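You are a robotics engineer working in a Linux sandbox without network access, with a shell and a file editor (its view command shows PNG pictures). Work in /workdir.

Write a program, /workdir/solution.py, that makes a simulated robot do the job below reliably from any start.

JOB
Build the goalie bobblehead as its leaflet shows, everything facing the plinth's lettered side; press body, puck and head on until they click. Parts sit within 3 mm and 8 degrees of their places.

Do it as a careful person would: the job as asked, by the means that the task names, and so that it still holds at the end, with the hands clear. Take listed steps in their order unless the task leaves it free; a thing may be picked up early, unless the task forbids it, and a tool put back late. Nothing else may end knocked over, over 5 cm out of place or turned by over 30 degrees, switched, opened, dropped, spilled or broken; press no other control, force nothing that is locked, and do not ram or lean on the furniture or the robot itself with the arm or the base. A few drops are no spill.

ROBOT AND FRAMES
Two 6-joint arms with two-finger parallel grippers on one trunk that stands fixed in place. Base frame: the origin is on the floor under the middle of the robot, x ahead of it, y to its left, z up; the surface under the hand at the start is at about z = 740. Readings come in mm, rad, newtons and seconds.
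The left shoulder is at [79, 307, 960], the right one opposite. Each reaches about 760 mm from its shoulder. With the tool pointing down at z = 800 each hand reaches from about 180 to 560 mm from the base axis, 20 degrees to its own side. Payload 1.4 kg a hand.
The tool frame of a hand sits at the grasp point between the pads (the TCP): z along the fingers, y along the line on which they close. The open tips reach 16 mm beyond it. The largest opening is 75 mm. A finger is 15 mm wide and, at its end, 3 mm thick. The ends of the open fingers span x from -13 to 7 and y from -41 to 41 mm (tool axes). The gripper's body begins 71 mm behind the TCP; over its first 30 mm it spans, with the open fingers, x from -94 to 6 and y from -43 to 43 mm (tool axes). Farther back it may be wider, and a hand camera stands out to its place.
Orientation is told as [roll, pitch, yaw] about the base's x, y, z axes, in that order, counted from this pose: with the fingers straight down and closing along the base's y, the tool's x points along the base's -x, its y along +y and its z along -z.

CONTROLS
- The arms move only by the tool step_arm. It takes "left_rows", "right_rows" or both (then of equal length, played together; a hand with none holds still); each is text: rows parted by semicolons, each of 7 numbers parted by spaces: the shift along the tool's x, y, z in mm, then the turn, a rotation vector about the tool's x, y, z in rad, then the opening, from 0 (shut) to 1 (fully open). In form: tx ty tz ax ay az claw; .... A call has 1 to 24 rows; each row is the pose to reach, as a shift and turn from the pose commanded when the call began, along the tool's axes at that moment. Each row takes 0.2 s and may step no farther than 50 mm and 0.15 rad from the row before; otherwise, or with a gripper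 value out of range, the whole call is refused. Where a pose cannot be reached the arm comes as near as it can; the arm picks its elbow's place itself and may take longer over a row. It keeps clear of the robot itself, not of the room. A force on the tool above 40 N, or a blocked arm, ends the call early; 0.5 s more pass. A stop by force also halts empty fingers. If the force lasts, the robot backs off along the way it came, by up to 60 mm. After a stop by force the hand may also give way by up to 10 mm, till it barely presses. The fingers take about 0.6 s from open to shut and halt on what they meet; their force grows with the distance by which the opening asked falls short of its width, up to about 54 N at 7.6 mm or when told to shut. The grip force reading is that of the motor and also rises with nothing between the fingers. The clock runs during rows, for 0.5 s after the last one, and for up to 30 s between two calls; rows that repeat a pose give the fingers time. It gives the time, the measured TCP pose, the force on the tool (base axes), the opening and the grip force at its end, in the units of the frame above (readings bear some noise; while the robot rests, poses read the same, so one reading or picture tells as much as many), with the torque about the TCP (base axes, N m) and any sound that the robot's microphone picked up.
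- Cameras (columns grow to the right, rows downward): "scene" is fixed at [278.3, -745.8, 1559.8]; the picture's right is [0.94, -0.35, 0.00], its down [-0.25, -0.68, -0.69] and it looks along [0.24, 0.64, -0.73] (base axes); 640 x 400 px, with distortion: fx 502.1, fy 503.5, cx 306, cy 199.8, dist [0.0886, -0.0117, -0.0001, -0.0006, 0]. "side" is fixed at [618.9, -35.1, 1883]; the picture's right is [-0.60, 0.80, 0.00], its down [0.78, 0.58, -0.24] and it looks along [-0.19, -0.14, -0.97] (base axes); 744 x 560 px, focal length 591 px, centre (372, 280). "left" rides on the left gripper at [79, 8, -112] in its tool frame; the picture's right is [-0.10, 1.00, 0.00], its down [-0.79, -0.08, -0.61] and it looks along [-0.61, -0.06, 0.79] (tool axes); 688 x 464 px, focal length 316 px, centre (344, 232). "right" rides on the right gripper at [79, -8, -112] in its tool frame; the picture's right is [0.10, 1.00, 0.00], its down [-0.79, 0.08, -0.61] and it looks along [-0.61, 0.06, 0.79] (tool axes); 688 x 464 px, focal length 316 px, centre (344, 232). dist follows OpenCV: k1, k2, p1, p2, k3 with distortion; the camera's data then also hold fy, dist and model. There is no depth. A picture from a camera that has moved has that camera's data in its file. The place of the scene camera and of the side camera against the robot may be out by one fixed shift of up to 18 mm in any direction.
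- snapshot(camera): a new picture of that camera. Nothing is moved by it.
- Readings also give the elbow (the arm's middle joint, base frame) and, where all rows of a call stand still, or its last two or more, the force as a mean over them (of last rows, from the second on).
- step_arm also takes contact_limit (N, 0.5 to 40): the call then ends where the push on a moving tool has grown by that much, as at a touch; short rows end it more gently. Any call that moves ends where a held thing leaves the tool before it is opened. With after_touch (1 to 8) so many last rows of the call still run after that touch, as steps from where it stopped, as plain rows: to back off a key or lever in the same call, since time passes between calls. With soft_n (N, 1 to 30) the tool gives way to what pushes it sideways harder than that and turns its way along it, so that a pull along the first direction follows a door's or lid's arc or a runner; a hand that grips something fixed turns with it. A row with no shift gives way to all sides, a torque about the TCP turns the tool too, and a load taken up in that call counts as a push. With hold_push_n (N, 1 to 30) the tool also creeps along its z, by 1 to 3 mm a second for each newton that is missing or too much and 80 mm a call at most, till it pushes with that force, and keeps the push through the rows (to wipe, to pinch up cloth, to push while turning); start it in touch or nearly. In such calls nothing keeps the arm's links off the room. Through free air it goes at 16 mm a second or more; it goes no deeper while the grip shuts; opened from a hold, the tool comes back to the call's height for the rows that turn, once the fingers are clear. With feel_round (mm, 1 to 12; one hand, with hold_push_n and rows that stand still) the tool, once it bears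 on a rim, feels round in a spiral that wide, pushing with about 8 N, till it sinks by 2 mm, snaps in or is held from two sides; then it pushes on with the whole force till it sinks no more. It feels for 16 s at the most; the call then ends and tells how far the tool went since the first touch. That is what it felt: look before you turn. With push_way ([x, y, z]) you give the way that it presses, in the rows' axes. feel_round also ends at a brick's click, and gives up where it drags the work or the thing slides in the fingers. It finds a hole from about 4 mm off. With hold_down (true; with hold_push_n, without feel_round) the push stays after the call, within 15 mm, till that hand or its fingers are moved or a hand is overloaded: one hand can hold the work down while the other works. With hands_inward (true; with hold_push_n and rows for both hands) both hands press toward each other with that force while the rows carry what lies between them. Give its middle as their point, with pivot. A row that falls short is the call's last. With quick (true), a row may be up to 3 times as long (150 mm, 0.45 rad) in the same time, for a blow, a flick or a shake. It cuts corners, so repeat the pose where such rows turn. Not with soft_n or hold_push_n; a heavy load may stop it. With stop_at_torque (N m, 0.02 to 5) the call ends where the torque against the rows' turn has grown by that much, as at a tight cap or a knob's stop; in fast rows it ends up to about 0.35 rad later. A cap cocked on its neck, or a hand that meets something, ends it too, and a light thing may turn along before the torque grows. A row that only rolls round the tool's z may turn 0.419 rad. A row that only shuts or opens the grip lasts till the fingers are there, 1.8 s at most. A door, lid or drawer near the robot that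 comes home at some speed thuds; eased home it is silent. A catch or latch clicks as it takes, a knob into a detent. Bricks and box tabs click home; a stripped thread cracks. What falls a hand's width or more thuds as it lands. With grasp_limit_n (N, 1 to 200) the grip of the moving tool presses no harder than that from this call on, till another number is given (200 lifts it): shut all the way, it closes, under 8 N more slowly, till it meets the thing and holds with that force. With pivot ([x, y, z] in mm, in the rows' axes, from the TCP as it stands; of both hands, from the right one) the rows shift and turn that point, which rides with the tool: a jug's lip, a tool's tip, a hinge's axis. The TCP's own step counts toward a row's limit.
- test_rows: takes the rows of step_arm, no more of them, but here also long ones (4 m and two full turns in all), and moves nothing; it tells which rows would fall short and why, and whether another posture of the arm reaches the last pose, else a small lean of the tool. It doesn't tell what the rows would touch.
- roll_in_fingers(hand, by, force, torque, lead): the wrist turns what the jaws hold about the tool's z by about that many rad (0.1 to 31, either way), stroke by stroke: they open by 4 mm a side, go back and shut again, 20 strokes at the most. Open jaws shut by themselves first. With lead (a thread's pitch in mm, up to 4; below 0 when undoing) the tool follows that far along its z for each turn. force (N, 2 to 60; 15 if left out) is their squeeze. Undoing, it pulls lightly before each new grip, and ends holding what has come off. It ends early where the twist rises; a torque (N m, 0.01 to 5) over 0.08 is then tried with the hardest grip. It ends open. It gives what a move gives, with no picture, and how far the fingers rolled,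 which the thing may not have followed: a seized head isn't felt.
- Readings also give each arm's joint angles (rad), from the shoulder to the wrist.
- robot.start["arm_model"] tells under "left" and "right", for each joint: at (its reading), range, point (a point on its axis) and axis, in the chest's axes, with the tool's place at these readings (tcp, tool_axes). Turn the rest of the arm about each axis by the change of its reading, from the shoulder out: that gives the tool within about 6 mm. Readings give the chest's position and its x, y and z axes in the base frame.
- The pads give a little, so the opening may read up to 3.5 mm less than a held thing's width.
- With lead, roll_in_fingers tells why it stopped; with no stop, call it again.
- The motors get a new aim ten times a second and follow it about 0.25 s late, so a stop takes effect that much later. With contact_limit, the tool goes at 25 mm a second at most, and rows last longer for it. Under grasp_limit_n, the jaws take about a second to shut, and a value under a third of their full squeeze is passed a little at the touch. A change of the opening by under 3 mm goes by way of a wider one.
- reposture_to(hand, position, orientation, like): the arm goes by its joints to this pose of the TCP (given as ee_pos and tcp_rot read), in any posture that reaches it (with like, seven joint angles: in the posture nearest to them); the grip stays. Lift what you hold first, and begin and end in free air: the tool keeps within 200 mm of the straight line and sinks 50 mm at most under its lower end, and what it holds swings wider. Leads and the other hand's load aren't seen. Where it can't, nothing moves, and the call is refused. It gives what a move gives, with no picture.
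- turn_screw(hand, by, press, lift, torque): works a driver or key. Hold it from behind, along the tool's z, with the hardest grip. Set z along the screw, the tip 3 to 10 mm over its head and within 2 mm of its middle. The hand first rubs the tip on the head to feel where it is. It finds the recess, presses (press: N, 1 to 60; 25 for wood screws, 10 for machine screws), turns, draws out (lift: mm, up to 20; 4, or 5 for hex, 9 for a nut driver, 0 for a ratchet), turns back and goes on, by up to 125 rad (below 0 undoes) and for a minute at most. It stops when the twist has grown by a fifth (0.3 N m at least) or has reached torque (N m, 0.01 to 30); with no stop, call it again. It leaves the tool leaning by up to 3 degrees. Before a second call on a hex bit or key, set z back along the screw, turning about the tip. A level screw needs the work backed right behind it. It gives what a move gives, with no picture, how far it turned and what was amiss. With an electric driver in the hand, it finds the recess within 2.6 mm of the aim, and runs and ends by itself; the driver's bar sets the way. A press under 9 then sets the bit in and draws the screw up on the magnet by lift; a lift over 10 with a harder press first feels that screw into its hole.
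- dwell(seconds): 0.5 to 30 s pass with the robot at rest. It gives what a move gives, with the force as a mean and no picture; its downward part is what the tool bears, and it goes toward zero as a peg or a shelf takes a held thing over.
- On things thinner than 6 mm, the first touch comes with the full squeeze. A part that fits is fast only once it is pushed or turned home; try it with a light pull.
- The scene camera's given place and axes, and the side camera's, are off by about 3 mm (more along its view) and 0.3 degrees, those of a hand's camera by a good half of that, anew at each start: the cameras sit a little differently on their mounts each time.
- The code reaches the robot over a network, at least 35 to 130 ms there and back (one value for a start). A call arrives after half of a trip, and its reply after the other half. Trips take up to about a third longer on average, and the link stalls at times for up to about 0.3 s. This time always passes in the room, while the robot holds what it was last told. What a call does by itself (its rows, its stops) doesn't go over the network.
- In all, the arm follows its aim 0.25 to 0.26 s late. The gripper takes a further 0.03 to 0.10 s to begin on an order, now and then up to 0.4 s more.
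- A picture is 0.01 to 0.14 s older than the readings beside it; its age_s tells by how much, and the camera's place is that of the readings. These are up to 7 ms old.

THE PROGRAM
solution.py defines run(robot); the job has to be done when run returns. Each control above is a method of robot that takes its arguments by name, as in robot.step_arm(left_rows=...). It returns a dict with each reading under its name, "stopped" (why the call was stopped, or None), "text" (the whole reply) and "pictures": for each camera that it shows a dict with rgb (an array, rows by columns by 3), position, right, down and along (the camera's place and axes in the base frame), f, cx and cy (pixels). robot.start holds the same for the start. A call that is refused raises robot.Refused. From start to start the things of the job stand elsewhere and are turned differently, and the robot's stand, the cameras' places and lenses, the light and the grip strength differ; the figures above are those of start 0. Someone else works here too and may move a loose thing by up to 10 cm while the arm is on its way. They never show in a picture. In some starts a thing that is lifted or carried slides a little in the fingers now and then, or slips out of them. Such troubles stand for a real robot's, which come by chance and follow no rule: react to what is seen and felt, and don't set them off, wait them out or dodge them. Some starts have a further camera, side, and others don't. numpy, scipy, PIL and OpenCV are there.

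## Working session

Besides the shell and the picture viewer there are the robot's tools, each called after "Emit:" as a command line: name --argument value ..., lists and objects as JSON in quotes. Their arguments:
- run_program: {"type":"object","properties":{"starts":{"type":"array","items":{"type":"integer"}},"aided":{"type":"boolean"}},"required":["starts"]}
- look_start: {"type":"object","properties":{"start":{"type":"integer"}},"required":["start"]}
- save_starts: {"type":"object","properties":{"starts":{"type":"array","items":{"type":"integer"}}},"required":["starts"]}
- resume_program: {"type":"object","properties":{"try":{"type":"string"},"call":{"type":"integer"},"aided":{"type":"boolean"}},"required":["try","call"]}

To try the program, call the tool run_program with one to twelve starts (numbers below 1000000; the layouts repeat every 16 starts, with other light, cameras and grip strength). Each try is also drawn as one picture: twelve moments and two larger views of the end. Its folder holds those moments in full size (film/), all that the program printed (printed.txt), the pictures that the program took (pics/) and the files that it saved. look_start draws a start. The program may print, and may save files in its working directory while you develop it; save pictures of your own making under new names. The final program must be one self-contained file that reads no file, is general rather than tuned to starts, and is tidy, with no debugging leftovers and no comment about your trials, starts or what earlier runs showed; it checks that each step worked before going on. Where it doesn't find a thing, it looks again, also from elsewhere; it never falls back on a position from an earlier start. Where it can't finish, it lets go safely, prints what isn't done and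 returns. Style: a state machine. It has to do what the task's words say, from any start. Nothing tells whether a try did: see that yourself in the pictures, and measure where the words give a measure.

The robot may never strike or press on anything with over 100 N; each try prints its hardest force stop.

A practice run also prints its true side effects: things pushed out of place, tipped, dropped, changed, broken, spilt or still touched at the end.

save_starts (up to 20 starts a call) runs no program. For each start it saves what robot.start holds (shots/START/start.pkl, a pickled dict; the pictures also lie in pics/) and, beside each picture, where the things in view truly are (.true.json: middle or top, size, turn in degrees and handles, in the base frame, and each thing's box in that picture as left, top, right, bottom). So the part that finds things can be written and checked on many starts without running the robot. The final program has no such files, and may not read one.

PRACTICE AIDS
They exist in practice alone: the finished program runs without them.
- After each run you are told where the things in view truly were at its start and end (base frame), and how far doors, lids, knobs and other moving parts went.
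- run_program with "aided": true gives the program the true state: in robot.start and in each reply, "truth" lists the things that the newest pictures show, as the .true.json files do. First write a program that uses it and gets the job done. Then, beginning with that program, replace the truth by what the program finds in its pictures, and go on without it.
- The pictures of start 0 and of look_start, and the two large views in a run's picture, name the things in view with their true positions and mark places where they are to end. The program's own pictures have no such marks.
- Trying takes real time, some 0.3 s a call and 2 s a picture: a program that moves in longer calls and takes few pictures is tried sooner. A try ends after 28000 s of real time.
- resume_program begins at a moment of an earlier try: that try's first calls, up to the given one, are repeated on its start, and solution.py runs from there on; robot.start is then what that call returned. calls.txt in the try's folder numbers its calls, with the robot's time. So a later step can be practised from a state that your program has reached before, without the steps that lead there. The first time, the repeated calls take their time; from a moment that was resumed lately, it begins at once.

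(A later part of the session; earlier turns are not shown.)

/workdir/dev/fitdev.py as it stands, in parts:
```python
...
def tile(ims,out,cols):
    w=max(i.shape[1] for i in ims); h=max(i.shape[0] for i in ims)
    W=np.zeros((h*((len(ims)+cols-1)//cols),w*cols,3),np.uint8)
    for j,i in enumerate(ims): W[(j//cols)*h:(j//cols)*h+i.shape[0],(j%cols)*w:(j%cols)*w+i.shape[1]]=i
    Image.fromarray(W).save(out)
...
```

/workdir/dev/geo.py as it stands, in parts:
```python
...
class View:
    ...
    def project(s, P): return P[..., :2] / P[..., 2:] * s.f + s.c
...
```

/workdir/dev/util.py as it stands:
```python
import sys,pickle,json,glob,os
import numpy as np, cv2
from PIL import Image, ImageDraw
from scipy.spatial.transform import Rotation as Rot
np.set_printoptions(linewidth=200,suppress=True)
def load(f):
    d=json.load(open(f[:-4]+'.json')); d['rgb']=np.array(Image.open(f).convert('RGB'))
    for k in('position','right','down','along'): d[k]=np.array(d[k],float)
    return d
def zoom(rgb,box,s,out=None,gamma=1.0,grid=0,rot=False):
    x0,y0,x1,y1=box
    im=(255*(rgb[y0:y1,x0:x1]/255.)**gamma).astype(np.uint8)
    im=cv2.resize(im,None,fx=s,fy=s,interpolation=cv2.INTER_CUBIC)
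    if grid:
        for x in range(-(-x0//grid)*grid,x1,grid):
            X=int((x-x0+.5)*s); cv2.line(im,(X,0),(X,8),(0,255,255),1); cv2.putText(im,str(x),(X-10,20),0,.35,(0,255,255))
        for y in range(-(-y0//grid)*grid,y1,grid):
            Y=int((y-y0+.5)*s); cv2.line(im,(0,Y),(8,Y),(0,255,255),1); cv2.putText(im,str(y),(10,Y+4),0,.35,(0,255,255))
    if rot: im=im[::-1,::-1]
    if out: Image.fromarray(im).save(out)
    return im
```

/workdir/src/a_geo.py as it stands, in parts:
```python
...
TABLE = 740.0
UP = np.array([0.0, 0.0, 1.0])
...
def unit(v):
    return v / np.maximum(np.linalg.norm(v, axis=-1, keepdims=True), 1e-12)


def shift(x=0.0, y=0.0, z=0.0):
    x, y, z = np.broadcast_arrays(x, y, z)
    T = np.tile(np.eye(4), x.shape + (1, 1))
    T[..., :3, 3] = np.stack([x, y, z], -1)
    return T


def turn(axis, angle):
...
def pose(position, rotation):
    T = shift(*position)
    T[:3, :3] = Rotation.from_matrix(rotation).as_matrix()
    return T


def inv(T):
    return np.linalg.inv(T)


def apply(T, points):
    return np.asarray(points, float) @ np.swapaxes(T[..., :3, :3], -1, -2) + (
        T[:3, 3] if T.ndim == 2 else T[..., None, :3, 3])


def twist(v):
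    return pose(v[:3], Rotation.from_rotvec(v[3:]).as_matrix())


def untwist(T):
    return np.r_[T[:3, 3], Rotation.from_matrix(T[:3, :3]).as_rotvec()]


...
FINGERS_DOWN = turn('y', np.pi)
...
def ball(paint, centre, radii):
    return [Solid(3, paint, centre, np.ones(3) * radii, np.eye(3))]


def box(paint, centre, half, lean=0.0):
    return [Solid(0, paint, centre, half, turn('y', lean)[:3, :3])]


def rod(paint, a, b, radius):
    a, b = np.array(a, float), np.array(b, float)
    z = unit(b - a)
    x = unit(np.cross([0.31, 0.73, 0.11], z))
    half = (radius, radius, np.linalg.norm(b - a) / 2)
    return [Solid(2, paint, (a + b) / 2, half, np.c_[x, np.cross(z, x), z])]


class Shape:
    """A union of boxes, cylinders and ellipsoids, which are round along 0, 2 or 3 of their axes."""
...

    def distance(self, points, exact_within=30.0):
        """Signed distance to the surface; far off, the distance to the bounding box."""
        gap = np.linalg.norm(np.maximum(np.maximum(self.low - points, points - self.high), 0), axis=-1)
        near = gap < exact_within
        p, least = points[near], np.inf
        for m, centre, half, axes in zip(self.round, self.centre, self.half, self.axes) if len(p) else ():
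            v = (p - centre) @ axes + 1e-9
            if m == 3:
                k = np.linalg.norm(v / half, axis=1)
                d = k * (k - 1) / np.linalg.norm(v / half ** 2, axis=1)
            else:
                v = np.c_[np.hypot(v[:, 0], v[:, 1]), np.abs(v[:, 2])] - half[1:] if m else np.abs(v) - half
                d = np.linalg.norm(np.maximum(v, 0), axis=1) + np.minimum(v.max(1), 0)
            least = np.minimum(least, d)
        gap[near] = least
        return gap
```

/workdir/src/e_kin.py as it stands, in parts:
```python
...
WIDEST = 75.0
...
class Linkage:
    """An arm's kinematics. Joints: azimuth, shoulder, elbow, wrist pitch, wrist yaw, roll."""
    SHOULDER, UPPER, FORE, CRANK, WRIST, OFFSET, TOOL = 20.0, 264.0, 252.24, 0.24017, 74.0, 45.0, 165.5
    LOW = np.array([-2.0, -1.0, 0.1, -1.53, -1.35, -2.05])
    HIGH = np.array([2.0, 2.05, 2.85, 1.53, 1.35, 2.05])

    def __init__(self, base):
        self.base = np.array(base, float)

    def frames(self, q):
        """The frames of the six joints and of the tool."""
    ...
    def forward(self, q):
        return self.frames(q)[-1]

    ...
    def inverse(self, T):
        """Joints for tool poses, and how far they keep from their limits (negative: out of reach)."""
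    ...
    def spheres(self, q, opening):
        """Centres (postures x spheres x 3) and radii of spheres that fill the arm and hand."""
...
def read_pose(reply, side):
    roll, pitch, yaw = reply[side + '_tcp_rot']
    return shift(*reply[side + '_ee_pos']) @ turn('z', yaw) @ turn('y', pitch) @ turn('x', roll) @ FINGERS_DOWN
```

```bash
cd /workdir; sed -i 's/74.0, 45.0, 165.5/74.0, 44.0, 166.3/' src/e_kin.py
cat > dev/par.py <<'E'
# parametric models used for fitting
PURPLE,GREEN,WHITE,BLACK,GREY,ORANGE,WOOD,GLOSS,HOLE,STEEL=range(10)
def drum(m,c,r,h): return rod(m,np.array(c)-[0,0,h],np.array(c)+[0,0,h],r)
BODY=dict(bz=9.2,lx=10.5,ly=-1,lw=6.9,ld=7.8,lz=47,s0=19,s1=28,s2=37,so=1.2,pz=49.8,px=19,py=12.5,ph=10.6,tz=69.1,tx=19.5,ty=13.5,th=24.7,cz=90.1,cr=8.8,ch=3.1,sx=16.1,sz=80.9,sr=8.3,sh=9,ax=18.6,az=78.8,ar=6.4,ex=22.9,ey=-2.2,ez=65.9,hx=21.3,hy=-14.1,hz=58.4,hr=5.5,kx=-21.2,ky=-17.9,kz=57.6,kw=6.9,kd=2.4,kh=9.7,gx=22,gy=-16,gz=59.8,gw=9,gd=6.3,gh=10.1,nr=4.4,nh=4.6,nz=131,wy=-14,wz=65.8,ww=4.4,wh=3.6,ux=5.8,uz=69.8,vx=2.2,vz=73.2,ur=1.8,uh=2.3)
def body(p):
    p=type('P',(),p); S=box(GREY,(0,0,p.bz/2),(20,12,p.bz/2))
    for s in(-1,1):
        S+=box(WHITE,(s*p.lx,p.ly,(p.lz+p.bz)/2),(p.lw,p.ld,(p.lz-p.bz)/2))
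        for z in(p.s0,p.s1,p.s2): S+=box(GREEN,(s*p.lx,p.ly,z),(p.lw+p.so,p.ld+p.so,.8))
        S+=ball(GREEN,(s*p.sx,0,p.sz),(p.sr,p.sr,p.sh))+rod(PURPLE,(s*p.ax,0,p.az),(s*p.ex,p.ey,p.ez),p.ar)+ball(PURPLE,(s*p.ex,p.ey,p.ez),p.ar)+rod(PURPLE,(s*p.ex,p.ey,p.ez),(s*p.hx,p.hy,p.hz),p.hr)
    S+=ball(BLACK,(0,0,p.pz),(p.px,p.py,p.ph))+ball(PURPLE,(0,0,p.tz),(p.tx,p.ty,p.th))+ball(BLACK,(0,0,p.cz),(p.cr,p.cr,p.ch))
    S+=box(WHITE,(p.kx,p.ky,p.kz),(p.kw,p.kd,p.kh))+ball(ORANGE,(p.gx,p.gy,p.gz),(p.gw,p.gd,p.gh))+drum(WHITE,(0,0,p.nz),p.nr,p.nh)+drum(STEEL,(0,0,109),4,17)
    S+=ball(WHITE,(0,p.wy,p.wz),(p.ww,.3,p.wh))
    for s in(-1,1): S+=ball(WHITE,(s*p.ux,p.wy,p.uz),(p.ur,.3,p.uh))+ball(WHITE,(s*p.vx,p.wy,p.vz),(p.ur,.3,p.uh))
    return S
HEAD=dict(hy=1,hz=42,hx=24.2,hd=25.8,hh=17.7,ex=21.1,ey=-0.1,ez=55.7,ew=8.5,ed=4,eh=8.7,fz=23.9,fx=20.1,fd=21.9,fh=21.4,my=-19.2,mz=17.2,mw=10.4,md=9.6,mh=8.9,ny=-27.5,nz=20.7,nw=4.5,nd=2.5,nh=3.2,cx=8,cy=-5.2,cz=16.6,cr=13.4,ix=8.6,iy=-18.7,iz=29.6,ir=2.2,so=.8,sr=1.2,a0=20,a1=160,kr=11.8,kh=3)
def head(p):
    p=type('P',(),p); S=ball(PURPLE,(0,p.hy,p.hz),(p.hx,p.hd,p.hh))+ball(WHITE,(0,0,p.fz),(p.fx,p.fd,p.fh))+ball(WHITE,(0,p.my,p.mz),(p.mw,p.md,p.mh))+ball(BLACK,(0,p.ny,p.nz),(p.nw,p.nd,p.nh))+drum(BLACK,(0,0,p.kh),p.kr,p.kh)
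    for s in(-1,1): S+=ball(WHITE,(s*p.ex,p.ey,p.ez),(p.ew,p.ed,p.eh))+ball(WHITE,(s*p.cx,p.cy,p.cz),p.cr)+ball(BLACK,(s*p.ix,p.iy,p.iz),p.ir)
    a=np.radians(np.linspace(p.a0,p.a1,9)); P=np.c_[0*a,p.hy-(p.hd+p.so)*np.cos(a),p.hz+(p.hh+p.so)*np.sin(a)]
    for u,v in zip(P,P[1:]): S+=rod(GREEN,u,v,p.sr)
    return S
PLINTH=dict(px=48,py=43,h=18,ry=34,rw=37.3,rd=2.3,sx=-6,sy=-31,sw=20.8,sd=2.4,kw=21.2,kd=12.6,nx=33,ny=-29,nr=1.5)
def plinth(p):
    p=type('P',(),p)
    return box(GLOSS,(0,0,18-p.h/2),(p.px,p.py,p.h/2))+box(HOLE,(0,p.ry,18),(p.rw,p.rd,.02))+box(HOLE,(p.sx,p.sy,18),(p.sw,p.sd,.02))+box(HOLE,(0,0,18),(p.kw,p.kd,.02))+drum(STEEL,(p.nx,p.ny,21),p.nr,3)
BACKDROP=dict(w=35.3,g=71,t=89.3)
def backdrop(p):
    p=type('P',(),p)
    return box(GREY,(0,0,45),(36,2,45))+box(PURPLE,(0,-2,(p.g+90-p.t)/2),(p.w,.02,(p.g-90+p.t)/2))+box(GREEN,(0,-2,(p.g+p.t)/2),(p.w,.02,(p.t-p.g)/2))
STICK=dict(h=12,a=.17,x=-13.5,pw=5,pz=46,sw=3,top=80)
def stick(p):
    p=type('P',(),p); at=lambda z:(p.x-(z-12)*np.tan(p.a),0,z)
    return box(BLACK,(0,0,p.h/2),(20,2,p.h/2))+box(WOOD,at((9+p.pz)/2),(p.pw,1.95,(p.pz-9)/2),-p.a)+box(WOOD,at((40+p.top)/2),(p.sw,1.9,(p.top-40)/2),-p.a)
PUCK=dict(r=9,h=10)
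def puck(p): return drum(BLACK,(0,0,p['h']/2),p['r'],p['h']/2)
REST=dict(w=100,d=25,h=16)
def rest(p): return box(WOOD,(0,0,p['h']/2),(p['w'],p['d'],p['h']/2))
E
cat > /tmp/a.py <<'E'
import sys; sys.path.insert(0,'/workdir/dev')
from fitdev import *
ims=[]
for s in (1,6,9):
    st=pickle.load(open(f'/workdir/shots/{s}/start.pkl','rb')); v=View(st['pictures']['scene']); im=zoom(v.rgb,(0,0,640,400),1,gamma=.6).copy()
    for z,x in((870,130),):
        P=np.array([[x,-400,z],[x,400,z],[-100,400,z],[-100,-400,z]]); u=v.project(apply(inv(v.T),P)).astype(np.int32); cv2.polylines(im,[u],True,(0,255,255),1)
    for y in(-300,300):
        u=v.project(apply(inv(v.T),[[60,y,870],[60,y,960]])).astype(np.int32); cv2.polylines(im,[u],True,(255,0,0),1)
    ims.append(im)
for s in (1,6,9):
    st=pickle.load(open(f'/workdir/shots/{s}/start.pkl','rb')); v=View(st['pictures']['side']); im=zoom(v.rgb,(0,0,744,560),1,gamma=.6).copy()
    for z,x in((870,130),):
        P=np.array([[x,-400,z],[x,400,z],[-100,400,z],[-100,-400,z]]); u=v.project(apply(inv(v.T),P)).astype(np.int32); cv2.polylines(im,[u],True,(0,255,255),1)
    ims.append(cv2.resize(im,(640,482)))
tile(ims,'/tmp/m1.png',3)
E
python3 /tmp/a.py
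```

```text
(no output)
```

View /tmp/m1.png

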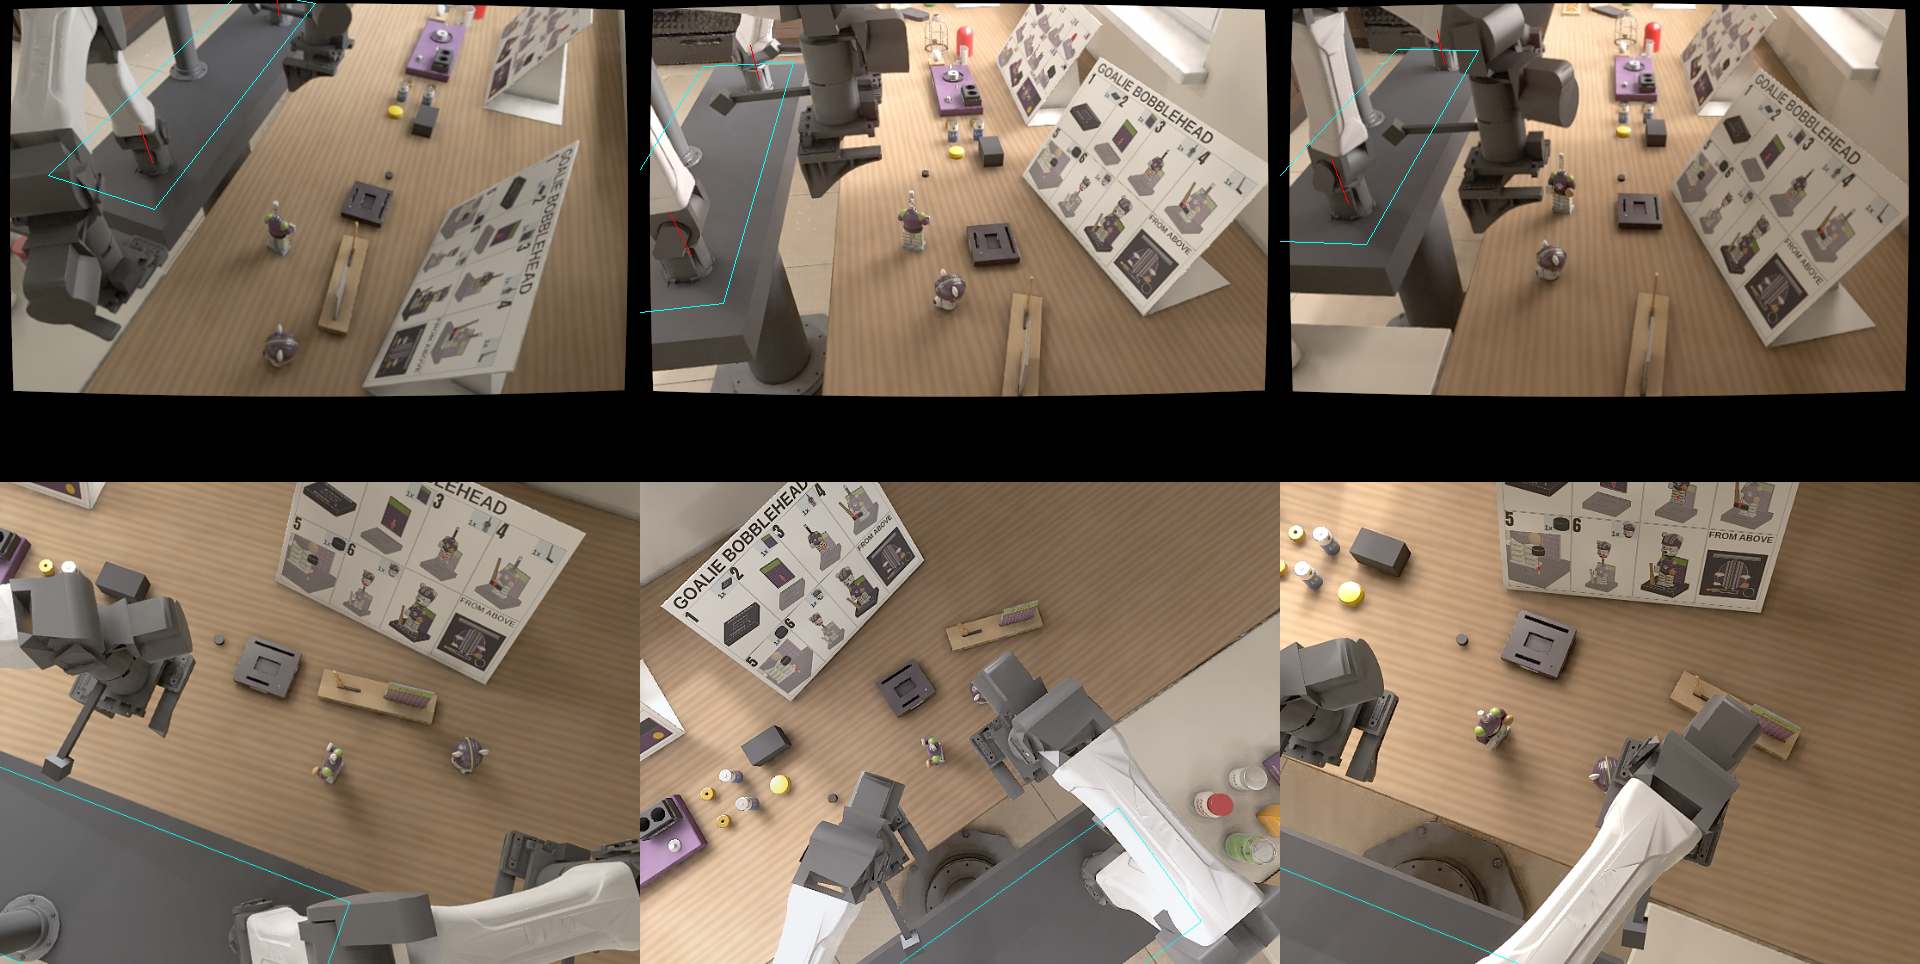

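```bash
cd /workdir; cat > dev/motion0.py <<'E'
STAND = Shape(box(0, (0, 0, 860), (152, 425, 32)) + rod(0, (-30, 0, 890), (-30, 0, 1600), 40))
MOUNT = {side: shift(79.2, 7.8 * s, -112.3) @ turn('z', np.radians(90 + 5.57 * s)) @ turn('x', np.radians(-37.77))
         for side, s in (('left', 1), ('right', -1))}
class Arm(Linkage):
    LAG = np.array([.008, .022, .010, .016, .016, .017])
    def __init__(self, robot, side):
        model = robot.start['arm_model'][side]
        chest = np.array(robot.start['chest position'], float)
        super().__init__(chest + np.array(model['point'][0]) * [1, 1, 0])
        self.robot, self.side, self.opening = robot, side, WIDEST
        self.command = self.inverse(pose(chest + model['tcp'], np.array(model['tool_axes']).T))[0]
        self.take(robot.start); self.hist=[]
    def take(self, reply):
        self.reply=reply; self.q = self.inverse(read_pose(reply, self.side))[0]
    def send(self, commands, opening=None, **options):
        self.opening = self.opening if opening is None else opening
        path=[self.command]
        for q in commands:
            d=untwist(inv(self.forward(path[-1]))@self.forward(q)); n=int(max(np.linalg.norm(d[:3])/44,np.linalg.norm(d[3:])/.135))+1
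            path+=list(np.linspace(path[-1],q,n+1)[1:])
        for i in range(1, len(path), 24):
            back=inv(self.forward(self.command)); part=path[i:i+24]
            rows=';'.join(' '.join('%.5f'%v for v in [*untwist(back@self.forward(q)),self.opening/WIDEST]) for q in part)
            q0=self.q
            self.take(self.robot.step_arm(**{self.side+'_rows':rows},**options)); self.command=part[-1]
            self.hist.append((q0,np.array(part),self.q,self.reply[self.side+'_contact_force']))
            if self.reply['stopped']: print('STOP',self.reply['text']); break
    def follow(self, way, speed=38, lag=1.):
        way=np.array([self.q,*way]); T=self.forward(way)
        step=np.maximum(np.linalg.norm(np.diff(T[:,:3,3],axis=0),axis=1),300*Rotation.from_matrix((inv(T[:-1])@T[1:])[:,:3,:3]).magnitude())
        s=np.r_[0,np.cumsum(step)]; n=int(1.3*s[-1]/speed)+2; t=np.linspace(0,1,n+1); t=s[-1]*(t-.8*np.sin(2*np.pi*t)/(2*np.pi))
        rows=np.array([np.interp(t,s,w) for w in way.T]).T; bias=self.command-self.q; out=[]
        for a,b in zip(rows,rows[1:]):
            bias=np.clip(bias+4*(b-a),-self.LAG*lag,self.LAG*lag); out.append(b+bias)
        self.send(out+out[-1:]*2)
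def clearance(arm,q,things,other,floor=0):
    c,r=arm.spheres(q,arm.opening); gap=c[...,2]-TABLE-floor
    gap=np.minimum(gap,np.where(np.arange(len(r))<10,99,STAND.distance(c)))
    for S,T in things: gap=np.minimum(gap,S.distance(apply(inv(T),c),50))
    oc,orr=other.spheres(other.q,other.opening); k=orr>12
    from scipy.spatial.distance import cdist
    big=r>12; d=(cdist(c[:,big].reshape(-1,3),oc[k])-orr[k]).min(1).reshape(len(c),-1)-r[big]
    return np.minimum((gap-r).min(-1),d.min(1)-15)
def travel(arm,goal,things,other):
    def raised(q):
        T=arm.forward(q); out=unit((T[:3,3]-arm.base)*[1,1,0])
        Q,ok=arm.inverse(np.array([shift(*(UP*h-out*b))@T for h in(0,50,110,170) for b in(0,60,130)]))
        return list(Q[ok>0]) or [q]
    def leg(a,b):
        n=int(np.abs(b-a).max()/.06)+2; Q=np.linspace(a,b,n); c=clearance(arm,Q,things,other); L=np.linalg.norm((b-a)*[500,500,400,250,200,100])
        return L*(1+np.mean(np.maximum(0,30-c)**2)/50)+1e5*max(0,6-c.min())
    A,B=raised(arm.q),raised(goal); ca=[leg(arm.q,a) for a in A]; cb=[leg(b,goal) for b in B]; best=(np.inf,)
    for low,i,j in sorted((ca[i]+cb[j]+np.linalg.norm((a-b)*[500,500,400,250,200,100]),i,j) for i,a in enumerate(A) for j,b in enumerate(B)):
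        if low>=best[0]: break
        best=min(best,(ca[i]+cb[j]+leg(A[i],B[j]),i,j))
    if best[0]>1e5: return False
    a,b=A[best[1]],B[best[2]]
    arm.follow([*np.linspace(arm.q,a,6)[1:],*np.linspace(a,b,16)[1:],*np.linspace(b,goal,6)[1:]]); return True
E
cat > dev/x1.py <<'E'
import pickle
def run(robot):
    np.set_printoptions(linewidth=200,suppress=True)
    rng=np.random.default_rng(int(abs(robot.start['right_ee_pos'][0])*10)); log=[]
    arms={s:Arm(robot,s) for s in('left','right')}; oth={'left':arms['right'],'right':arms['left']}
    truth={}
    def snap(cam,tag):
        r=robot.snapshot(camera=cam)
        for t in r['truth']: truth[t['name']]=t
        log.append(dict(tag=tag,cam=cam,pic=r['pictures'][cam],truth=r['truth'],q={s:a.q for s,a in arms.items()},cmd={s:a.command for s,a in arms.items()},w={s:a.reply[s+'_width'] for s,a in arms.items()},n={s:len(a.hist) for s,a in arms.items()}))
    for t in robot.start['truth']: truth[t['name']]=t
    park={s:np.array([sg*.6,-.35,1.9,1.2,0,0]) for s,sg in(('left',1),('right',-1))}
    for s,a in arms.items(): print(travel(a,park[s],[],oth[s]),a.forward(a.q)[:3,3])
    for s,sg in(('left',1),('right',-1)):
        a=arms[s]
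        for az in(.3,-.5):
            print(travel(a,np.array([sg*az,-.3,1.55,1.4,0,0]),[],oth[s]),(a.forward(a.q)@MOUNT[s])[:3,3]); snap(s,('over',az))
        travel(a,park[s],[],oth[s])
    snap('scene',('scene',))
    def at(t,off=(0,0)): return shift(*t['centre'][:2],t['foot_top_z'][0])@turn('z',np.radians(t['yaw']))@shift(*off)
    find=lambda w:[t for k,t in truth.items() if w in k and (w!='rest' or t['centre'][1]<100)][0]
    W={'plinth':(Shape(plinth(PLINTH)),at(find('plinth'))),'body':(Shape(body(BODY)),at(find('goalie body'),(0,5.5))),'head':(Shape(head(HEAD)),at(find('bear head'))),
       'backdrop':(Shape(backdrop(BACKDROP)),at(find('backdrop'))),'stick':(Shape(stick(STICK)),at(find('goalie stick'),(5.5,0))),'puck':(Shape(puck(PUCK)),at(find('puck')))}
    W['rest']=(Shape(rest(REST)),W['backdrop'][1]@shift(-47.5,0,-6))
    things=list(W.values())+[(Shape(box(0,(0,200,130),(330,90,135))),W['plinth'][1]),(Shape(box(0,(-520,0,20),(250,250,60))),W['plinth'][1])]
    def views(side,name,n,dist,roll=.25,els=(20,75),azs=1.3):
        a=arms[side]; S,T=W[name]; t=apply(T,S.middle); N=3000; az0=np.arctan2(*(t-a.base)[1::-1])
        az=az0+rng.uniform(-azs,azs,N); el=np.radians(rng.uniform(*els,N))
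        C=shift(*t)@turn('z',az)@turn('y',np.pi/2+el)@turn('z',np.pi/2+rng.normal(0,roll,N))@shift(z=-rng.uniform(*dist,N))@turn('y',rng.uniform(-.25,.25,N))@turn('x',-rng.uniform(.25,.42,N))
        Q,ok=a.inverse(C@inv(MOUNT[side])); Q=Q[ok>.04][:600]; Q=Q[clearance(a,Q,things,oth[side])>32]
        if not len(Q): print('none',side,name); return
        pick=[0]; D=lambda q:np.linalg.norm((Q-q)*[2,1,1,1,1,1],axis=1)
        for _ in range(n-1): pick.append(np.min([D(Q[i]) for i in pick],0).argmax())
        pick=list(set(pick))
        while pick:
            i=min(pick,key=lambda i:D(a.q)[i]); pick.remove(i)
            if travel(a,Q[i],things,oth[side]):
                snap(side,(name,)); print(side,name,Q[i].round(2),((a.q-Q[i])*1000).round(),((a.command-a.q)*1000).round())
    views('right','plinth',20,(170,300),.4,azs=2)
    for name,n,d in(('head',7,(130,200)),('body',5,(170,230)),('puck',3,(130,200)),('rest',4,(200,300)),('stick',4,(140,200)),('backdrop',3,(160,220))): views('right',name,n,d,azs=2,els=(10,75))
    travel(arms['right'],park['right'],things,arms['left'])
    views('left','plinth',8,(170,330),.4,azs=2)
    pickle.dump((dict(robot.start),log,{s:a.hist for s,a in arms.items()},{s:a.base for s,a in arms.items()}),open('log.pkl','wb'))
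E
cat src/a_geo.py dev/par.py src/e_kin.py dev/motion0.py dev/x1.py > solution.py
cat > /tmp/a.py <<'E'
import pickle,json,glob
exec(open('/workdir/solution.py').read())
np.set_printoptions(linewidth=200,suppress=True,precision=3)
st=pickle.load(open(f'/workdir/shots/7/start.pkl','rb'))
for s in('left','right'):
    p=st['pictures'][s]; print(untwist(inv(read_pose(st,s)@MOUNT[s])@pose(p['position'],np.c_[p['right'],p['down'],p['along']])))
T=[]
for f in glob.glob('/workdir/shots/7/pics/*.true.json'):
    d=json.load(open(f)); T+=d if isinstance(d,list) else d['things']
st['truth']=T
class R:
    start=st
    def __init__(s): s.T={k:read_pose(st,k) for k in('left','right')}; s.n=0
    def step_arm(s,**k):
        s.n+=1
        for side in s.T:
            if side+'_rows' in k: s.T[side]=s.T[side]@twist(np.array(k[side+'_rows'].split(';')[-1].split()[:6],float))
        r=dict(st,stopped=None)
        for side,T in s.T.items(): r[side+'_ee_pos']=T[:3,3]; r[side+'_tcp_rot']=Rotation.from_matrix((T@FINGERS_DOWN)[:3,:3]).as_euler('xyz')
        return r
    def snapshot(s,camera): return st
import os,time; os.chdir('/tmp'); r=R(); t=time.time(); run(r); print(r.n,time.time()-t)
E
python3 /tmp/a.py | cut -c1-110 | awk 'NR<12||NR%5==0||/none|^[0-9]/'
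```

```text
[ 0.625 -0.169 -1.115  0.    -0.002  0.002]
[ 0.698 -0.428 -0.396  0.001 -0.001  0.001]
False [267.8 -54.1 961.6]
False [ 278.6 -355.4  957.1]
True [ 157.373  340.697 1174.903]
False [ 157.373  340.697 1174.903]
True [ 159.214 -336.502 1178.138]
False [ 159.214 -336.502 1178.138]
none right head
2 3.374323606491089
```

```bash
cd /workdir; cat > /tmp/b.py <<'E'
exec(open('/tmp/a.py').read().replace('run(r)','pass'))
a,b=Arm(r,'left'),Arm(r,'right')
for q in (a.q,[.6,-.35,1.9,1.2,0,0],[.6,-.2,1.7,1.3,0,0],[-.5,-.3,1.55,1.4,0,0]):
    c,rr=a.spheres(np.array([q]),75); d=STAND.distance(c)-rr; oc,orr=b.spheres(b.q,75); dd=(np.linalg.norm(c[0,:,None]-oc,axis=2)-rr[:,None]-orr)
    print(a.forward(q)[:3,3],d.min(),d.argmin(),dd.min(),clearance(a,np.array([q]),[],b))
E
python3 /tmp/b.py
```

```text
[ 0.625 -0.169 -1.115  0.    -0.002  0.002]
[ 0.698 -0.428 -0.396  0.001 -0.001  0.001]
0 7.152557373046875e-07
[267.8 -54.1 961.6] -6.506689958912801 6 168.45802141730945 [25.349]
[ 244.855  426.603 1034.173] 0.24277209501337893 10 484.65976538252085 [0.243]
[ 263.438  439.316 1054.762] -10.745451036936316 9 502.70784319289146 [28.856]
[ 261.823  189.634 1113.788] -5.585544014801542 10 402.45929713971407 [-5.586]
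```

```bash
cd /workdir; python3 - <<'E'
s=open('src/a_geo.py').read()
s=s.replace('''    def distance(self, points, exact_within=30.0):
        """Signed distance to the surface; far off, the distance to the bounding box."""''','''    def distance(self, points, radii=0.0):
        """Signed gap between spheres and the surface; far off, their gap to the bounding box."""''').replace("near = gap < exact_within","near = gap - radii < 35").replace("        gap[near] = least\n        return gap\n","        gap[near] = least\n        return gap - radii\n")
open('src/a_geo.py','w').write(s)
s=open('dev/motion0.py').read()
s=s.replace("gap=c[...,2]-TABLE-floor","gap=c[...,2]-TABLE-floor-r").replace("STAND.distance(c)","STAND.distance(c,r)").replace("c),50))","c),r))").replace("(gap-r).min(-1)","gap.min(-1)")
open('dev/motion0.py','w').write(s)
E
cat src/a_geo.py dev/par.py src/e_kin.py dev/motion0.py dev/x1.py > solution.py; python3 /tmp/a.py | cut -c1-110 | awk 'NR<12||NR%5==0||/none|^[0-9]/'
```

```text
[ 0.625 -0.169 -1.115  0.    -0.002  0.002]
[ 0.698 -0.428 -0.396  0.001 -0.001  0.001]
True [ 244.649  427.568 1036.485]
True [ 249.053 -427.377 1042.68 ]
True [ 163.062  337.711 1175.945]
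True [ 156.367  256.56  1174.869]
True [ 162.088 -341.781 1176.114]
True [ 154.089 -253.034 1174.718]
right plinth [-0.03 -0.06  2.65 -0.05 -0.67 -0.16] [  8.  23.   9. -16. -15. -17.] [-0. -1.  1.  0. -1.  0.]
right plinth [ 0.35 -0.16  2.59 -0.05 -0.19 -0.88] [  8. -21. -11.  16.  16. -17.] [ 0. -1.  1.  0. -0.  0.]
right plinth [ 0.51  0.37  2.17  0.07 -0.19 -0.45] [  8.  23. -11.  16. -16.  17.] [ 0. -1.  1. -0. -0.  0.]
right plinth [0.68 0.22 1.88 0.72 0.1  0.66] [  8. -21.   9. -16.  16.  17.] [ 0. -1.  1.  0. -0.  0.]
right plinth [0.92 0.94 0.99 1.41 0.64 1.96] [ -8.  23. -11.  16. -16.  17.] [ 0. -1.  1. -0. -0.  0.]
right plinth [ 0.34  0.07  2.06  0.83 -0.37 -1.26] [  8. -21.   9. -16.  16. -17.] [ 0. -1.  1.  0. -0.  0.]
right head [0.5  0.06 2.3  0.71 0.02 0.63] [ -8.  23. -11.  16.  16.  17.] [ 0. -1.  1.  0. -0.  0.]
right body [ 0.36 -0.06  2.66 -0.27  0.22 -0.29] [  8.  23.   9. -16. -16. -17.] [ 0. -1.  1.  0. -0.  0.]
right puck [ 0.59  0.57  2.05 -0.13 -0.6  -1.12] [ -8.  23.   9. -15. -16. -18.] [ 0. -1.  1. -1. -0.  1.]
right rest [-1.07  0.48  2.08  1.09 -0.8  -1.76] [ -7.  22.  10. -17. -16. -16.] [-1.  0.  0.  1.  0. -1.]
right backdrop [ 0.32 -0.13  2.59  0.61  0.89  1.41] [  8.  23.   9.  16.  16. -17.] [ 0. -1.  1.  0. -0.  0.]
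left plinth [-0.79  0.28  1.9   0.35  0.22 -0.41] [  9. -21. -11.  16.  16. -18.] [-1. -1.  1. -0. -0.  1.]
left plinth [-1.1   0.24  2.27 -0.22 -0.47 -1.87] [ -7.  23.   9. -15. -16. -18.] [-1. -1.  1. -1. -0.  1.]
74 3.3233838081359863
```

Emit:
run_program --starts '[23,30,21]' --aided true

```text
start 23: the program ran to its end; ended at 250 s after 123 calls; force stops 0; side effects: none; picture: runs/007_start23/film.png
truly, at the start (base frame, mm): backdrop board middle [307.0, -394.0, 791.0], turned -123.0 degrees; goalie stick middle [364.0, -307.0, 787.0], turned -123.0 degrees; goalie body middle [460.0, -253.0, 786.0], turned 105.0 degrees; tiny puck middle [414.0, 28.0, 745.0], turned -165.0 degrees; polar bear head middle [236.0, -170.0, 772.0], turned 12.0 degrees; slotted rest middle [333.0, -354.0, 748.0], turned -123.0 degrees; neck spring middle [454.0, -254.0, 855.0], turned to -0.0 degrees (shut 0.0, open 10.0); bobblehead plinth middle [405.0, -100.0, 752.0], turned -90.0 degrees; yellow button cap middle [380.0, 220.0, 749.0], turned -90.0 degrees; battery cover middle [460.0, 200.0, 758.0], turned -90.0 degrees; blue battery middle [380.0, 288.0, 765.0], turned -90.0 degrees; goalie bobblehead leaflet middle [636.0, -56.0, 873.0], turned -90.0 degrees; blue battery middle [445.0, 288.0, 765.0], turned -90.0 degrees; thumb nut middle [380.0, 350.0, 747.0], turned -90.0 degrees
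truly, at the end (base frame, mm): backdrop board middle [307.0, -394.0, 791.0], turned -123.0 degrees; goalie stick middle [364.0, -307.0, 787.0], turned -123.0 degrees; goalie body middle [460.0, -253.0, 786.0], turned 105.0 degrees; tiny puck middle [414.0, 28.0, 745.0], turned -165.0 degrees; polar bear head middle [236.0, -170.0, 772.0], turned 12.0 degrees; bobblehead plinth middle [405.0, -100.0, 752.0], turned -90.0 degrees; battery cover middle [460.0, 200.0, 758.0], turned -90.0 degrees; goalie bobblehead leaflet middle [636.0, -56.0, 873.0], turned -90.0 degrees; yellow button cap middle [380.0, 220.0, 749.0], turned -90.0 degrees; neck spring middle [454.0, -254.0, 855.0], turned to -0.0 degrees (shut 0.0, open 10.0); blue battery middle [380.0, 288.0, 765.0], turned -90.0 degrees; blue battery middle [445.0, 288.0, 765.0], turned -90.0 degrees; slotted rest middle [333.0, -354.0, 748.0], turned -123.0 degrees; thumb nut middle [380.0, 350.0, 747.0], turned -90.0 degrees; thumb nut middle [445.0, 350.0, 747.0], turned -90.0 degrees
truly, parts that move: neck spring turns from 0 (shut) to 10 (open) degrees: -0 at the start, -0 to -0 on the way, -0 at the end
-24.  19. -18. -16.]
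right body [0.63 0.23 2.31 0.38 0.97 1.63] [ 1.  7. -4. -5. -7.  3.] [  7.  15.  14. -11.  23.  14.]
right puck [ 1.03  0.57  2.19 -0.48  0.76  0.26] [ 2. -1. 10. -1. -1. -4.] [  6.  23. -20. -15. -15. -13.]
right puck [ 0.87  0.68  1.65  0.65 -0.07 -1.96] [-0. -1.  7.  6. -3. -1.] [ -8.  23. -17.  10. -13. -16.]
right puck [0.9  1.02 1.   1.34 0.49 1.96] [ 1. -6.  7.  5.  1.  5.] [  7.  28. -17.  11.  15.  12.]
right rest [ 0.58 -0.08  2.53  0.77  0.68  2.01] [-4. -7. -4. -5. -3.  5.] [ -4. -15.  14. -11.  19.  12.]
right rest [-0.36  0.25  2.    0.97 -0.07  0.81] [ 0.  8.  3.  9.  2. -2.] [ -8.  14. -13.   7. -18. -15.]
right rest [ 0.03 -0.17  2.33  0.66  0.11 -1.25] [ 1. -4. -7.  1.  3. -2.] [  7. -18.  17. -17.  13. -15.]
right rest [-0.93 -0.18  2.62  0.46 -0.86 -1.62] [-3. 14. -6. -2.  3. -7.] [ -5. -20.  16. -14. -19. -10.]
right stick [-0.47  0.24  2.24  0.82 -0.86 -1.98] [-0.  6.  5.  7.  3. -5.] [  8.  16. -15.   9. -19. -12.]
right stick [ 0.04 -0.18  2.73 -0.17  0.02 -0.12] [-3. 10. -4. -4. -3.  2.] [ 11.  12.  14. -12.  19.  15.]
right stick [0.4  0.03 2.46 0.28 0.74 1.12] [ 3.  7. 10.  1. -2.  2.] [  5.  15. -20.  15.  18.  15.]
right stick [-0.22  0.19  2.13  0.85  0.11  1.57] [ 1.  9.  5.  5. -2.  5.] [ -9.  13. -15.  11. -14.  12.]
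right backdrop [-0.03  0.11  2.24  0.92  0.66  1.91] [-2. -3. -3.  1. -6.  1.] [ 10. -19.  13.  15.  22.  16.]
right backdrop [-0.11 -0.24  2.45  0.48  0.41 -0.13] [ -7.   8.  -2.  -6.  -9. -12.] [ -1.  14.  12. -10.  -7.  -5.]
right backdrop [-0.73  0.35  1.99  1.12 -0.58 -1.68] [-2.  6.  8. -0.  3. -3.] [ -6.  16. -18.  16. -19. -14.]
left plinth [-0.54  0.14  2.36 -0.18  0.59 -0.31] [-2.  4. -3. 10. -4. -2.] [ -6.  18.  13. -26.  20. -15.]
left plinth [-1.05  0.41  2.29 -0.5  -0.51  0.07] [-0.  5.  7.  5. -3. -1.] [ -8.  17. -17. -21. -13.  18.]
left plinth [-1.    0.63  1.78  0.17 -0.61 -1.01] [-0.  3.  5. -0.  0. -2.] [  8.  19. -15.  16. -16. -15.]
left plinth [-0.84  0.85  0.98  1.11 -0.1  -1.97] [-2. -1.  3.  3.  2. -2.] [ 10.  23. -13.  13.  14. -15.]
left plinth [-0.86  0.9   0.69  1.43 -0.16 -0.25] [-1. -1.  8.  2. -5.  2.] [ -7.  23. -18.  14. -11.  15.]
left plinth [-0.92  1.04  0.59  1.49  0.05  1.44] [  1.   5. -10.   9.   7.   1.] [-9. 17.  0.  7.  9. 16.]
left plinth [-1.    0.74  1.5   0.43 -0.12  1.02] [ -2.  17. -14.  10.  -6.  -2.] [ -6. -39.  24. -26. -10. -15.]
left plinth [-0.58  0.43  2.11 -0.05  0.55  1.37] [-1.  8. -6.  7.  1.  2.] [  9. -30.  16. -23.  15.  15.]

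start 30: the program ran to its end; ended at 263 s after 130 calls; force stops 0; side effects: none; picture: runs/007_start30/film.png
truly, at the start (base frame, mm): backdrop board middle [561.0, -355.0, 791.0], turned -75.0 degrees; goalie stick middle [534.0, -255.0, 787.0], turned -75.0 degrees; goalie body middle [338.0, -200.0, 786.0], turned -72.0 degrees; tiny puck middle [420.0, -228.0, 745.0], turned -153.0 degrees; polar bear head middle [492.0, 113.0, 772.0], turned 174.0 degrees; neck spring middle [343.0, -199.0, 855.0], turned to -0.0 degrees (shut 0.0, open 10.0); slotted rest middle [549.0, -308.0, 748.0], turned -75.0 degrees; bobblehead plinth middle [505.0, -100.0, 752.0], turned -90.0 degrees; yellow button cap middle [480.0, 220.0, 749.0], turned -90.0 degrees; battery cover middle [560.0, 200.0, 758.0], turned -90.0 degrees; blue battery middle [480.0, 288.0, 765.0], turned -90.0 degrees; small cherry jar middle [-35.0, -472.0, 773.0], turned 180.0 degrees; blue battery middle [545.0, 288.0, 765.0], turned -90.0 degrees
truly, at the end (base frame, mm): backdrop board middle [561.0, -355.0, 791.0], turned -75.0 degrees; goalie stick middle [534.0, -255.0, 787.0], turned -75.0 degrees; goalie body middle [338.0, -200.0, 786.0], turned -72.0 degrees; tiny puck middle [420.0, -228.0, 745.0], turned -153.0 degrees; polar bear head middle [492.0, 113.0, 772.0], turned 174.0 degrees; bobblehead plinth middle [505.0, -100.0, 752.0], turned -90.0 degrees; neck spring middle [343.0, -199.0, 855.0], turned to -0.0 degrees (shut 0.0, open 10.0); goalie bobblehead leaflet middle [741.0, -112.0, 873.0], turned -86.0 degrees; battery cover middle [560.0, 200.0, 758.0], turned -90.0 degrees; yellow button cap middle [480.0, 220.0, 749.0], turned -90.0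 degrees; slotted rest middle [549.0, -308.0, 748.0], turned -75.0 degrees; blue battery middle [480.0, 288.0, 765.0], turned -90.0 degrees; blue battery middle [545.0, 288.0, 765.0], turned -90.0 degrees; small cherry jar middle [-35.0, -472.0, 773.0], turned 180.0 degrees; small sage tin middle [-35.0, -562.0, 768.0], turned 180.0 degrees; thumb nut middle [480.0, 350.0, 747.0], turned -90.0 degrees
truly, parts that move: neck spring turns from 0 (shut) to 10 (open) degrees: -0 at the start, -0 to -0 on the way, -0 at the end
-14.  14. -24.  14.]
right body [-0.16 -0.23  2.56  0.41 -0.68 -0.78] [-5. -2. -9.  5.  0.  0.] [ 13. -20.  19. -21.  16.  17.]
right puck [ 0.07  0.5   1.84  0.6  -0.23 -0.25] [-2. -4. 12.  1.  4. -2.] [ 10.  26. -22. -17.  12.  19.]
right puck [ 0.28  0.71  1.48  0.89  0.09 -0.2 ] [ 1. -0.  5.  8.  1. -1.] [  7.  22. -15.   8.  15.  18.]
right puck [0.14 0.54 1.77 0.74 0.15 0.96] [-0. 10. -5.  0.  4. -1.] [ -8. -32.  15. -16.  12.  18.]
right rest [-0.02  0.39  2.09 -0.    0.25  1.59] [-5. -0.  1. -5.  3.  0.] [ -3.  22.   9. -11.  13.  17.]
right rest [0.44 0.92 1.14 1.26 0.9  1.81] [  0. -10.  18.  -7.  -3.   7.] [  8.  32. -28.  23.  19.  10.]
right rest [-0.32  0.64  1.62  0.76 -0.69 -1.16] [ 0.  1. -8.  2.  2. -2.] [ -8.  21.  18. -18. -18. -15.]
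right rest [ 0.    0.38  2.71 -1.02  0.07 -0.48] [ 4.  7. -5. 12.  8.  5.] [  4.  15.  15. -28.   8.  12.]
right stick [-0.03  0.42  2.27 -0.5  -0.46 -0.13] [-1. -4. 17. -4. -3. -2.] [ -7.  26. -27.  20. -13.  19.]
right stick [ 0.16  0.5   1.97 -0.07  0.32  0.69] [ 3. -1.  3. -6.  2.  6.] [  5.  23.   7. -10.  14.  11.]
right stick [0.37 0.7  1.68 0.49 1.07 1.62] [ 0. -5. 16. -8. -8. -4.] [  8.  27. -26.  24.  24.  21.]
right stick [-0.17  0.66  1.58  0.74 -0.84 -1.81] [-0.  1. -7.  4.  5. -6.] [ -8.  21.  17. -20. -21. -11.]
right backdrop [-0.52  0.77  1.5   0.79 -1.11 -1.72] [-2. -5.  6. -4.  5.  0.] [ -6.  27.   4. -12. -21.  17.]
right backdrop [-0.26  0.47  1.87  0.17 -0.47  0.13] [ 1. 11. -5. -0.  0.  3.] [  7. -33.  15. -16.  16.  14.]
right backdrop [0.03 0.62 1.42 0.89 0.53 1.56] [ 2. -1.  9.  6. -3. -9.] [-10.  23. -19.  10.   9.  -8.]
left plinth [-0.46  0.72  1.6   0.11  0.58 -0.38] [-1.  1.  6.  2. -2. -4.] [ -7.  21. -16. -18.  18. -13.]
left plinth [-0.57  0.7   1.13  0.96  0.41  0.73] [-1. 10.  8.  4. -2. -2.] [ -7. -32. -18.  12. -14.  19.]
left plinth [-0.81  1.24  0.51  1.14  0.02  1.85] [  3.  11. -28.  22.   1.   3.] [-11.  11.  18.  -6. -17.  14.]
left plinth [-0.54  0.56  1.94 -0.25  0.55  1.32] [-1. 10. -2. -0. -5. -4.] [  9. -32.  12. -16.  21. -13.]
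left plinth [-1.09  0.53  1.74  0.22 -0.81  0.03] [ 4.  8. 11.  0.  8. -2.] [-12. -30. -21.  16. -24. -15.]
left plinth [-0.73  0.5   2.31 -0.63 -0.1  -1.32] [-4.  6. -9. 13. -3. -0.] [ 12. -28.  19. -29.  19. -17.]
left plinth [-0.82  0.9   1.21  0.74 -0.46 -2.01] [ 4. -3. 11. -4.  5. 13.] [  4.  25. -21.  20. -12.   3.]
left plinth [-0.52  1.04  0.53  1.27  0.33 -0.62] [ -2. -12.  24. -12.  -5.   1.] [ 10.  34. -34.  28.  21.  16.]

start 21: the program ran to its end; ended at 249 s after 122 calls; force stops 0; side effects: none; picture: runs/007_start21/film.png
truly, at the start (base frame, mm): backdrop board middle [409.0, -460.0, 791.0], turned -73.0 degrees; goalie stick middle [379.0, -361.0, 787.0], turned -73.0 degrees; goalie body middle [497.0, 14.0, 786.0], turned -103.0 degrees; tiny puck middle [384.0, -273.0, 745.0], turned 56.0 degrees; polar bear head middle [537.0, -275.0, 772.0], turned -30.0 degrees; slotted rest middle [395.0, -414.0, 748.0], turned -73.0 degrees; neck spring middle [502.0, 13.0, 855.0], turned to -0.0 degrees (shut 0.0, open 10.0); bobblehead plinth middle [505.0, -150.0, 752.0], turned -90.0 degrees; yellow button cap middle [480.0, 170.0, 749.0], turned -90.0 degrees; small cherry jar middle [-35.0, -522.0, 773.0], turned 180.0 degrees; blue battery middle [480.0, 238.0, 765.0], turned -90.0 degrees; battery cover middle [560.0, 150.0, 758.0], turned -90.0 degrees; small sage tin middle [-35.0, -612.0, 768.0], turned 180.0 degrees; blue battery middle [545.0, 238.0, 765.0], turned -90.0 degrees; thumb nut middle [480.0, 300.0, 747.0], turned -90.0 degrees
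truly, at the end (base frame, mm): backdrop board middle [409.0, -460.0, 791.0], turned -73.0 degrees; goalie stick middle [379.0, -361.0, 787.0], turned -73.0 degrees; goalie body middle [497.0, 14.0, 786.0], turned -103.0 degrees; tiny puck middle [384.0, -273.0, 745.0], turned 56.0 degrees; polar bear head middle [537.0, -275.0, 772.0], turned -30.0 degrees; bobblehead plinth middle [505.0, -150.0, 752.0], turned -90.0 degrees; neck spring middle [502.0, 13.0, 855.0], turned to -0.0 degrees (shut 0.0, open 10.0); slotted rest middle [395.0, -414.0, 748.0], turned -73.0 degrees; goalie bobblehead leaflet middle [725.0, -92.0, 873.0], turned -83.0 degrees; yellow button cap middle [480.0, 170.0, 749.0], turned -90.0 degrees; battery cover middle [560.0, 150.0, 758.0], turned -90.0 degrees; small cherry jar middle [-35.0, -522.0, 773.0], turned 180.0 degrees; blue battery middle [480.0, 238.0, 765.0], turned -90.0 degrees; blue battery middle [545.0, 238.0, 765.0], turned -90.0 degrees; small sage tin middle [-35.0, -612.0, 768.0], turned 180.0 degrees
truly, parts that move: neck spring turns from 0 (shut) to 10 (open) degrees: -0 at the start, -0 to -0 on the way, -0 at the end
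-6.  20.  18.]
right body [ 0.67  0.36  2.35 -0.67  0.07  0.56] [ 1.  4. -5.  6. -2.  0.] [ -9. -26.  15. -22. -14. -17.]
right puck [0.14 0.15 2.34 0.2  0.06 0.36] [ 3.  2. 14. -5. -4.  5.] [-11. -24. -24.  21. -12. -22.]
right puck [0.56 0.68 1.9  0.97 1.01 1.79] [ 1.  6. -0. -2. -6. -4.] [  7.  16. -10.  18.  22.  21.]
right puck [ 0.18  0.37  2.11  0.6  -0.26 -1.72] [-1.  5. -4. -5. -3. -4.] [ -7. -27.  14. -11. -13. -13.]
right rest [-0.16  0.31  1.78  0.95  0.2  -1.04] [3. 7. 9. 7. 2. 6.] [-11.  15. -19.   9.  14.  11.]
right rest [-0.77  0.22  2.7  -0.57 -0.76 -0.75] [-3.  9. -2.  1. -1.  6.] [ -5.  13.  12. -17. -15.  11.]
right rest [-1.15  0.51  2.13  1.01 -0.94 -1.95] [ 2. -3. 11.  0.  1.  2.] [-10.  25. -21.  16. -17. -19.]
right rest [0.29 0.04 2.35 0.51 0.79 1.13] [ 2. -1. -5. -1. -4.  4.] [  6. -21.  15. -15.  20.  13.]
right stick [-0.06  0.23  2.12  0.57  0.37  0.77] [-1.  5.  9.  3. -3.  0.] [ -7.  17. -19.  13. -13. -17.]
right stick [-0.06  0.57  1.72  0.93 -0.16 -0.7 ] [-2.  0. -2. -7. -6. -5.] [ -6.  22.  12.  -9. -10. -12.]
right stick [-0.33 -0.12  2.6   0.14 -0.41 -0.86] [-1.  1. -5. -6. -3. -1.] [ -7. -23.  15. -10. -13. -16.]
right stick [-0.43  0.65  1.49  1.47 -0.55 -1.97] [ 0. -4. 17. -7.  1. 16.] [  8.  26. -27.  23. -17.   1.]
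right backdrop [-0.82  0.65  1.52  1.38 -0.73 -1.91] [ 3. -6. 16. -5.  5.  5.] [  5.  28. -26. -11. -21.  12.]
right backdrop [-0.74 -0.07  2.7  -0.38 -0.59  0.25] [ 5. -4. -1. -2.  6.  8.] [  3. -18.  11. -14.  10.   9.]
right backdrop [-0.05  0.74  1.38  1.48  0.78  1.99] [ 1. -4. 11.  1. -5.  4.] [  7.  26. -21.  15.  21.  13.]
left plinth [-0.71  0.96  0.84  0.92  0.33 -0.09] [ 1.  1.  5.  6.  6. -5.] [ -9.  21. -15. -22.  -8. -12.]
left plinth [-0.87  0.85  1.07  0.66 -0.12  1.07] [ 0. 12. -1.  2. -0.  6.] [ -8. -34.  11. -18. -16.  11.]
left plinth [-0.83  0.75  1.78 -0.27  0.13  0.81] [ 1. -2.  7. -3.  5. -5.] [  7.  24.   3. -13.  11. -12.]
left plinth [-0.87  0.46  1.96 -0.14 -0.27 -0.33] [ -2.   6.  -4. -17.  -5.  -5.] [ -6. -28.  14.   1. -11. -12.]
left plinth [-1.12  1.06  0.8   0.83 -0.73 -0.32] [ -5. -14.  30. -11.   2.  14.] [ -3.  36. -40.  27. -18.  -1.]
left plinth [-0.73  1.02  0.56  1.13  0.13 -1.48] [ -0.  25. -42.  14.   3.  -3.] [  8. -47.  32.   2.  13. -14.]
left plinth [-1.24  1.08  0.87  0.97 -0.93 -2.  ] [  0.   4.  15. -22.   5.  -7.] [ -8.  18.  -5.   6. -21. -10.]
left plinth [-1.04  0.82  1.74 -0.29 -0.87 -1.98] [-2. 10. -5. 11. -1.  2.] [ 10. -32.  15. -27.  17.  15.]
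```

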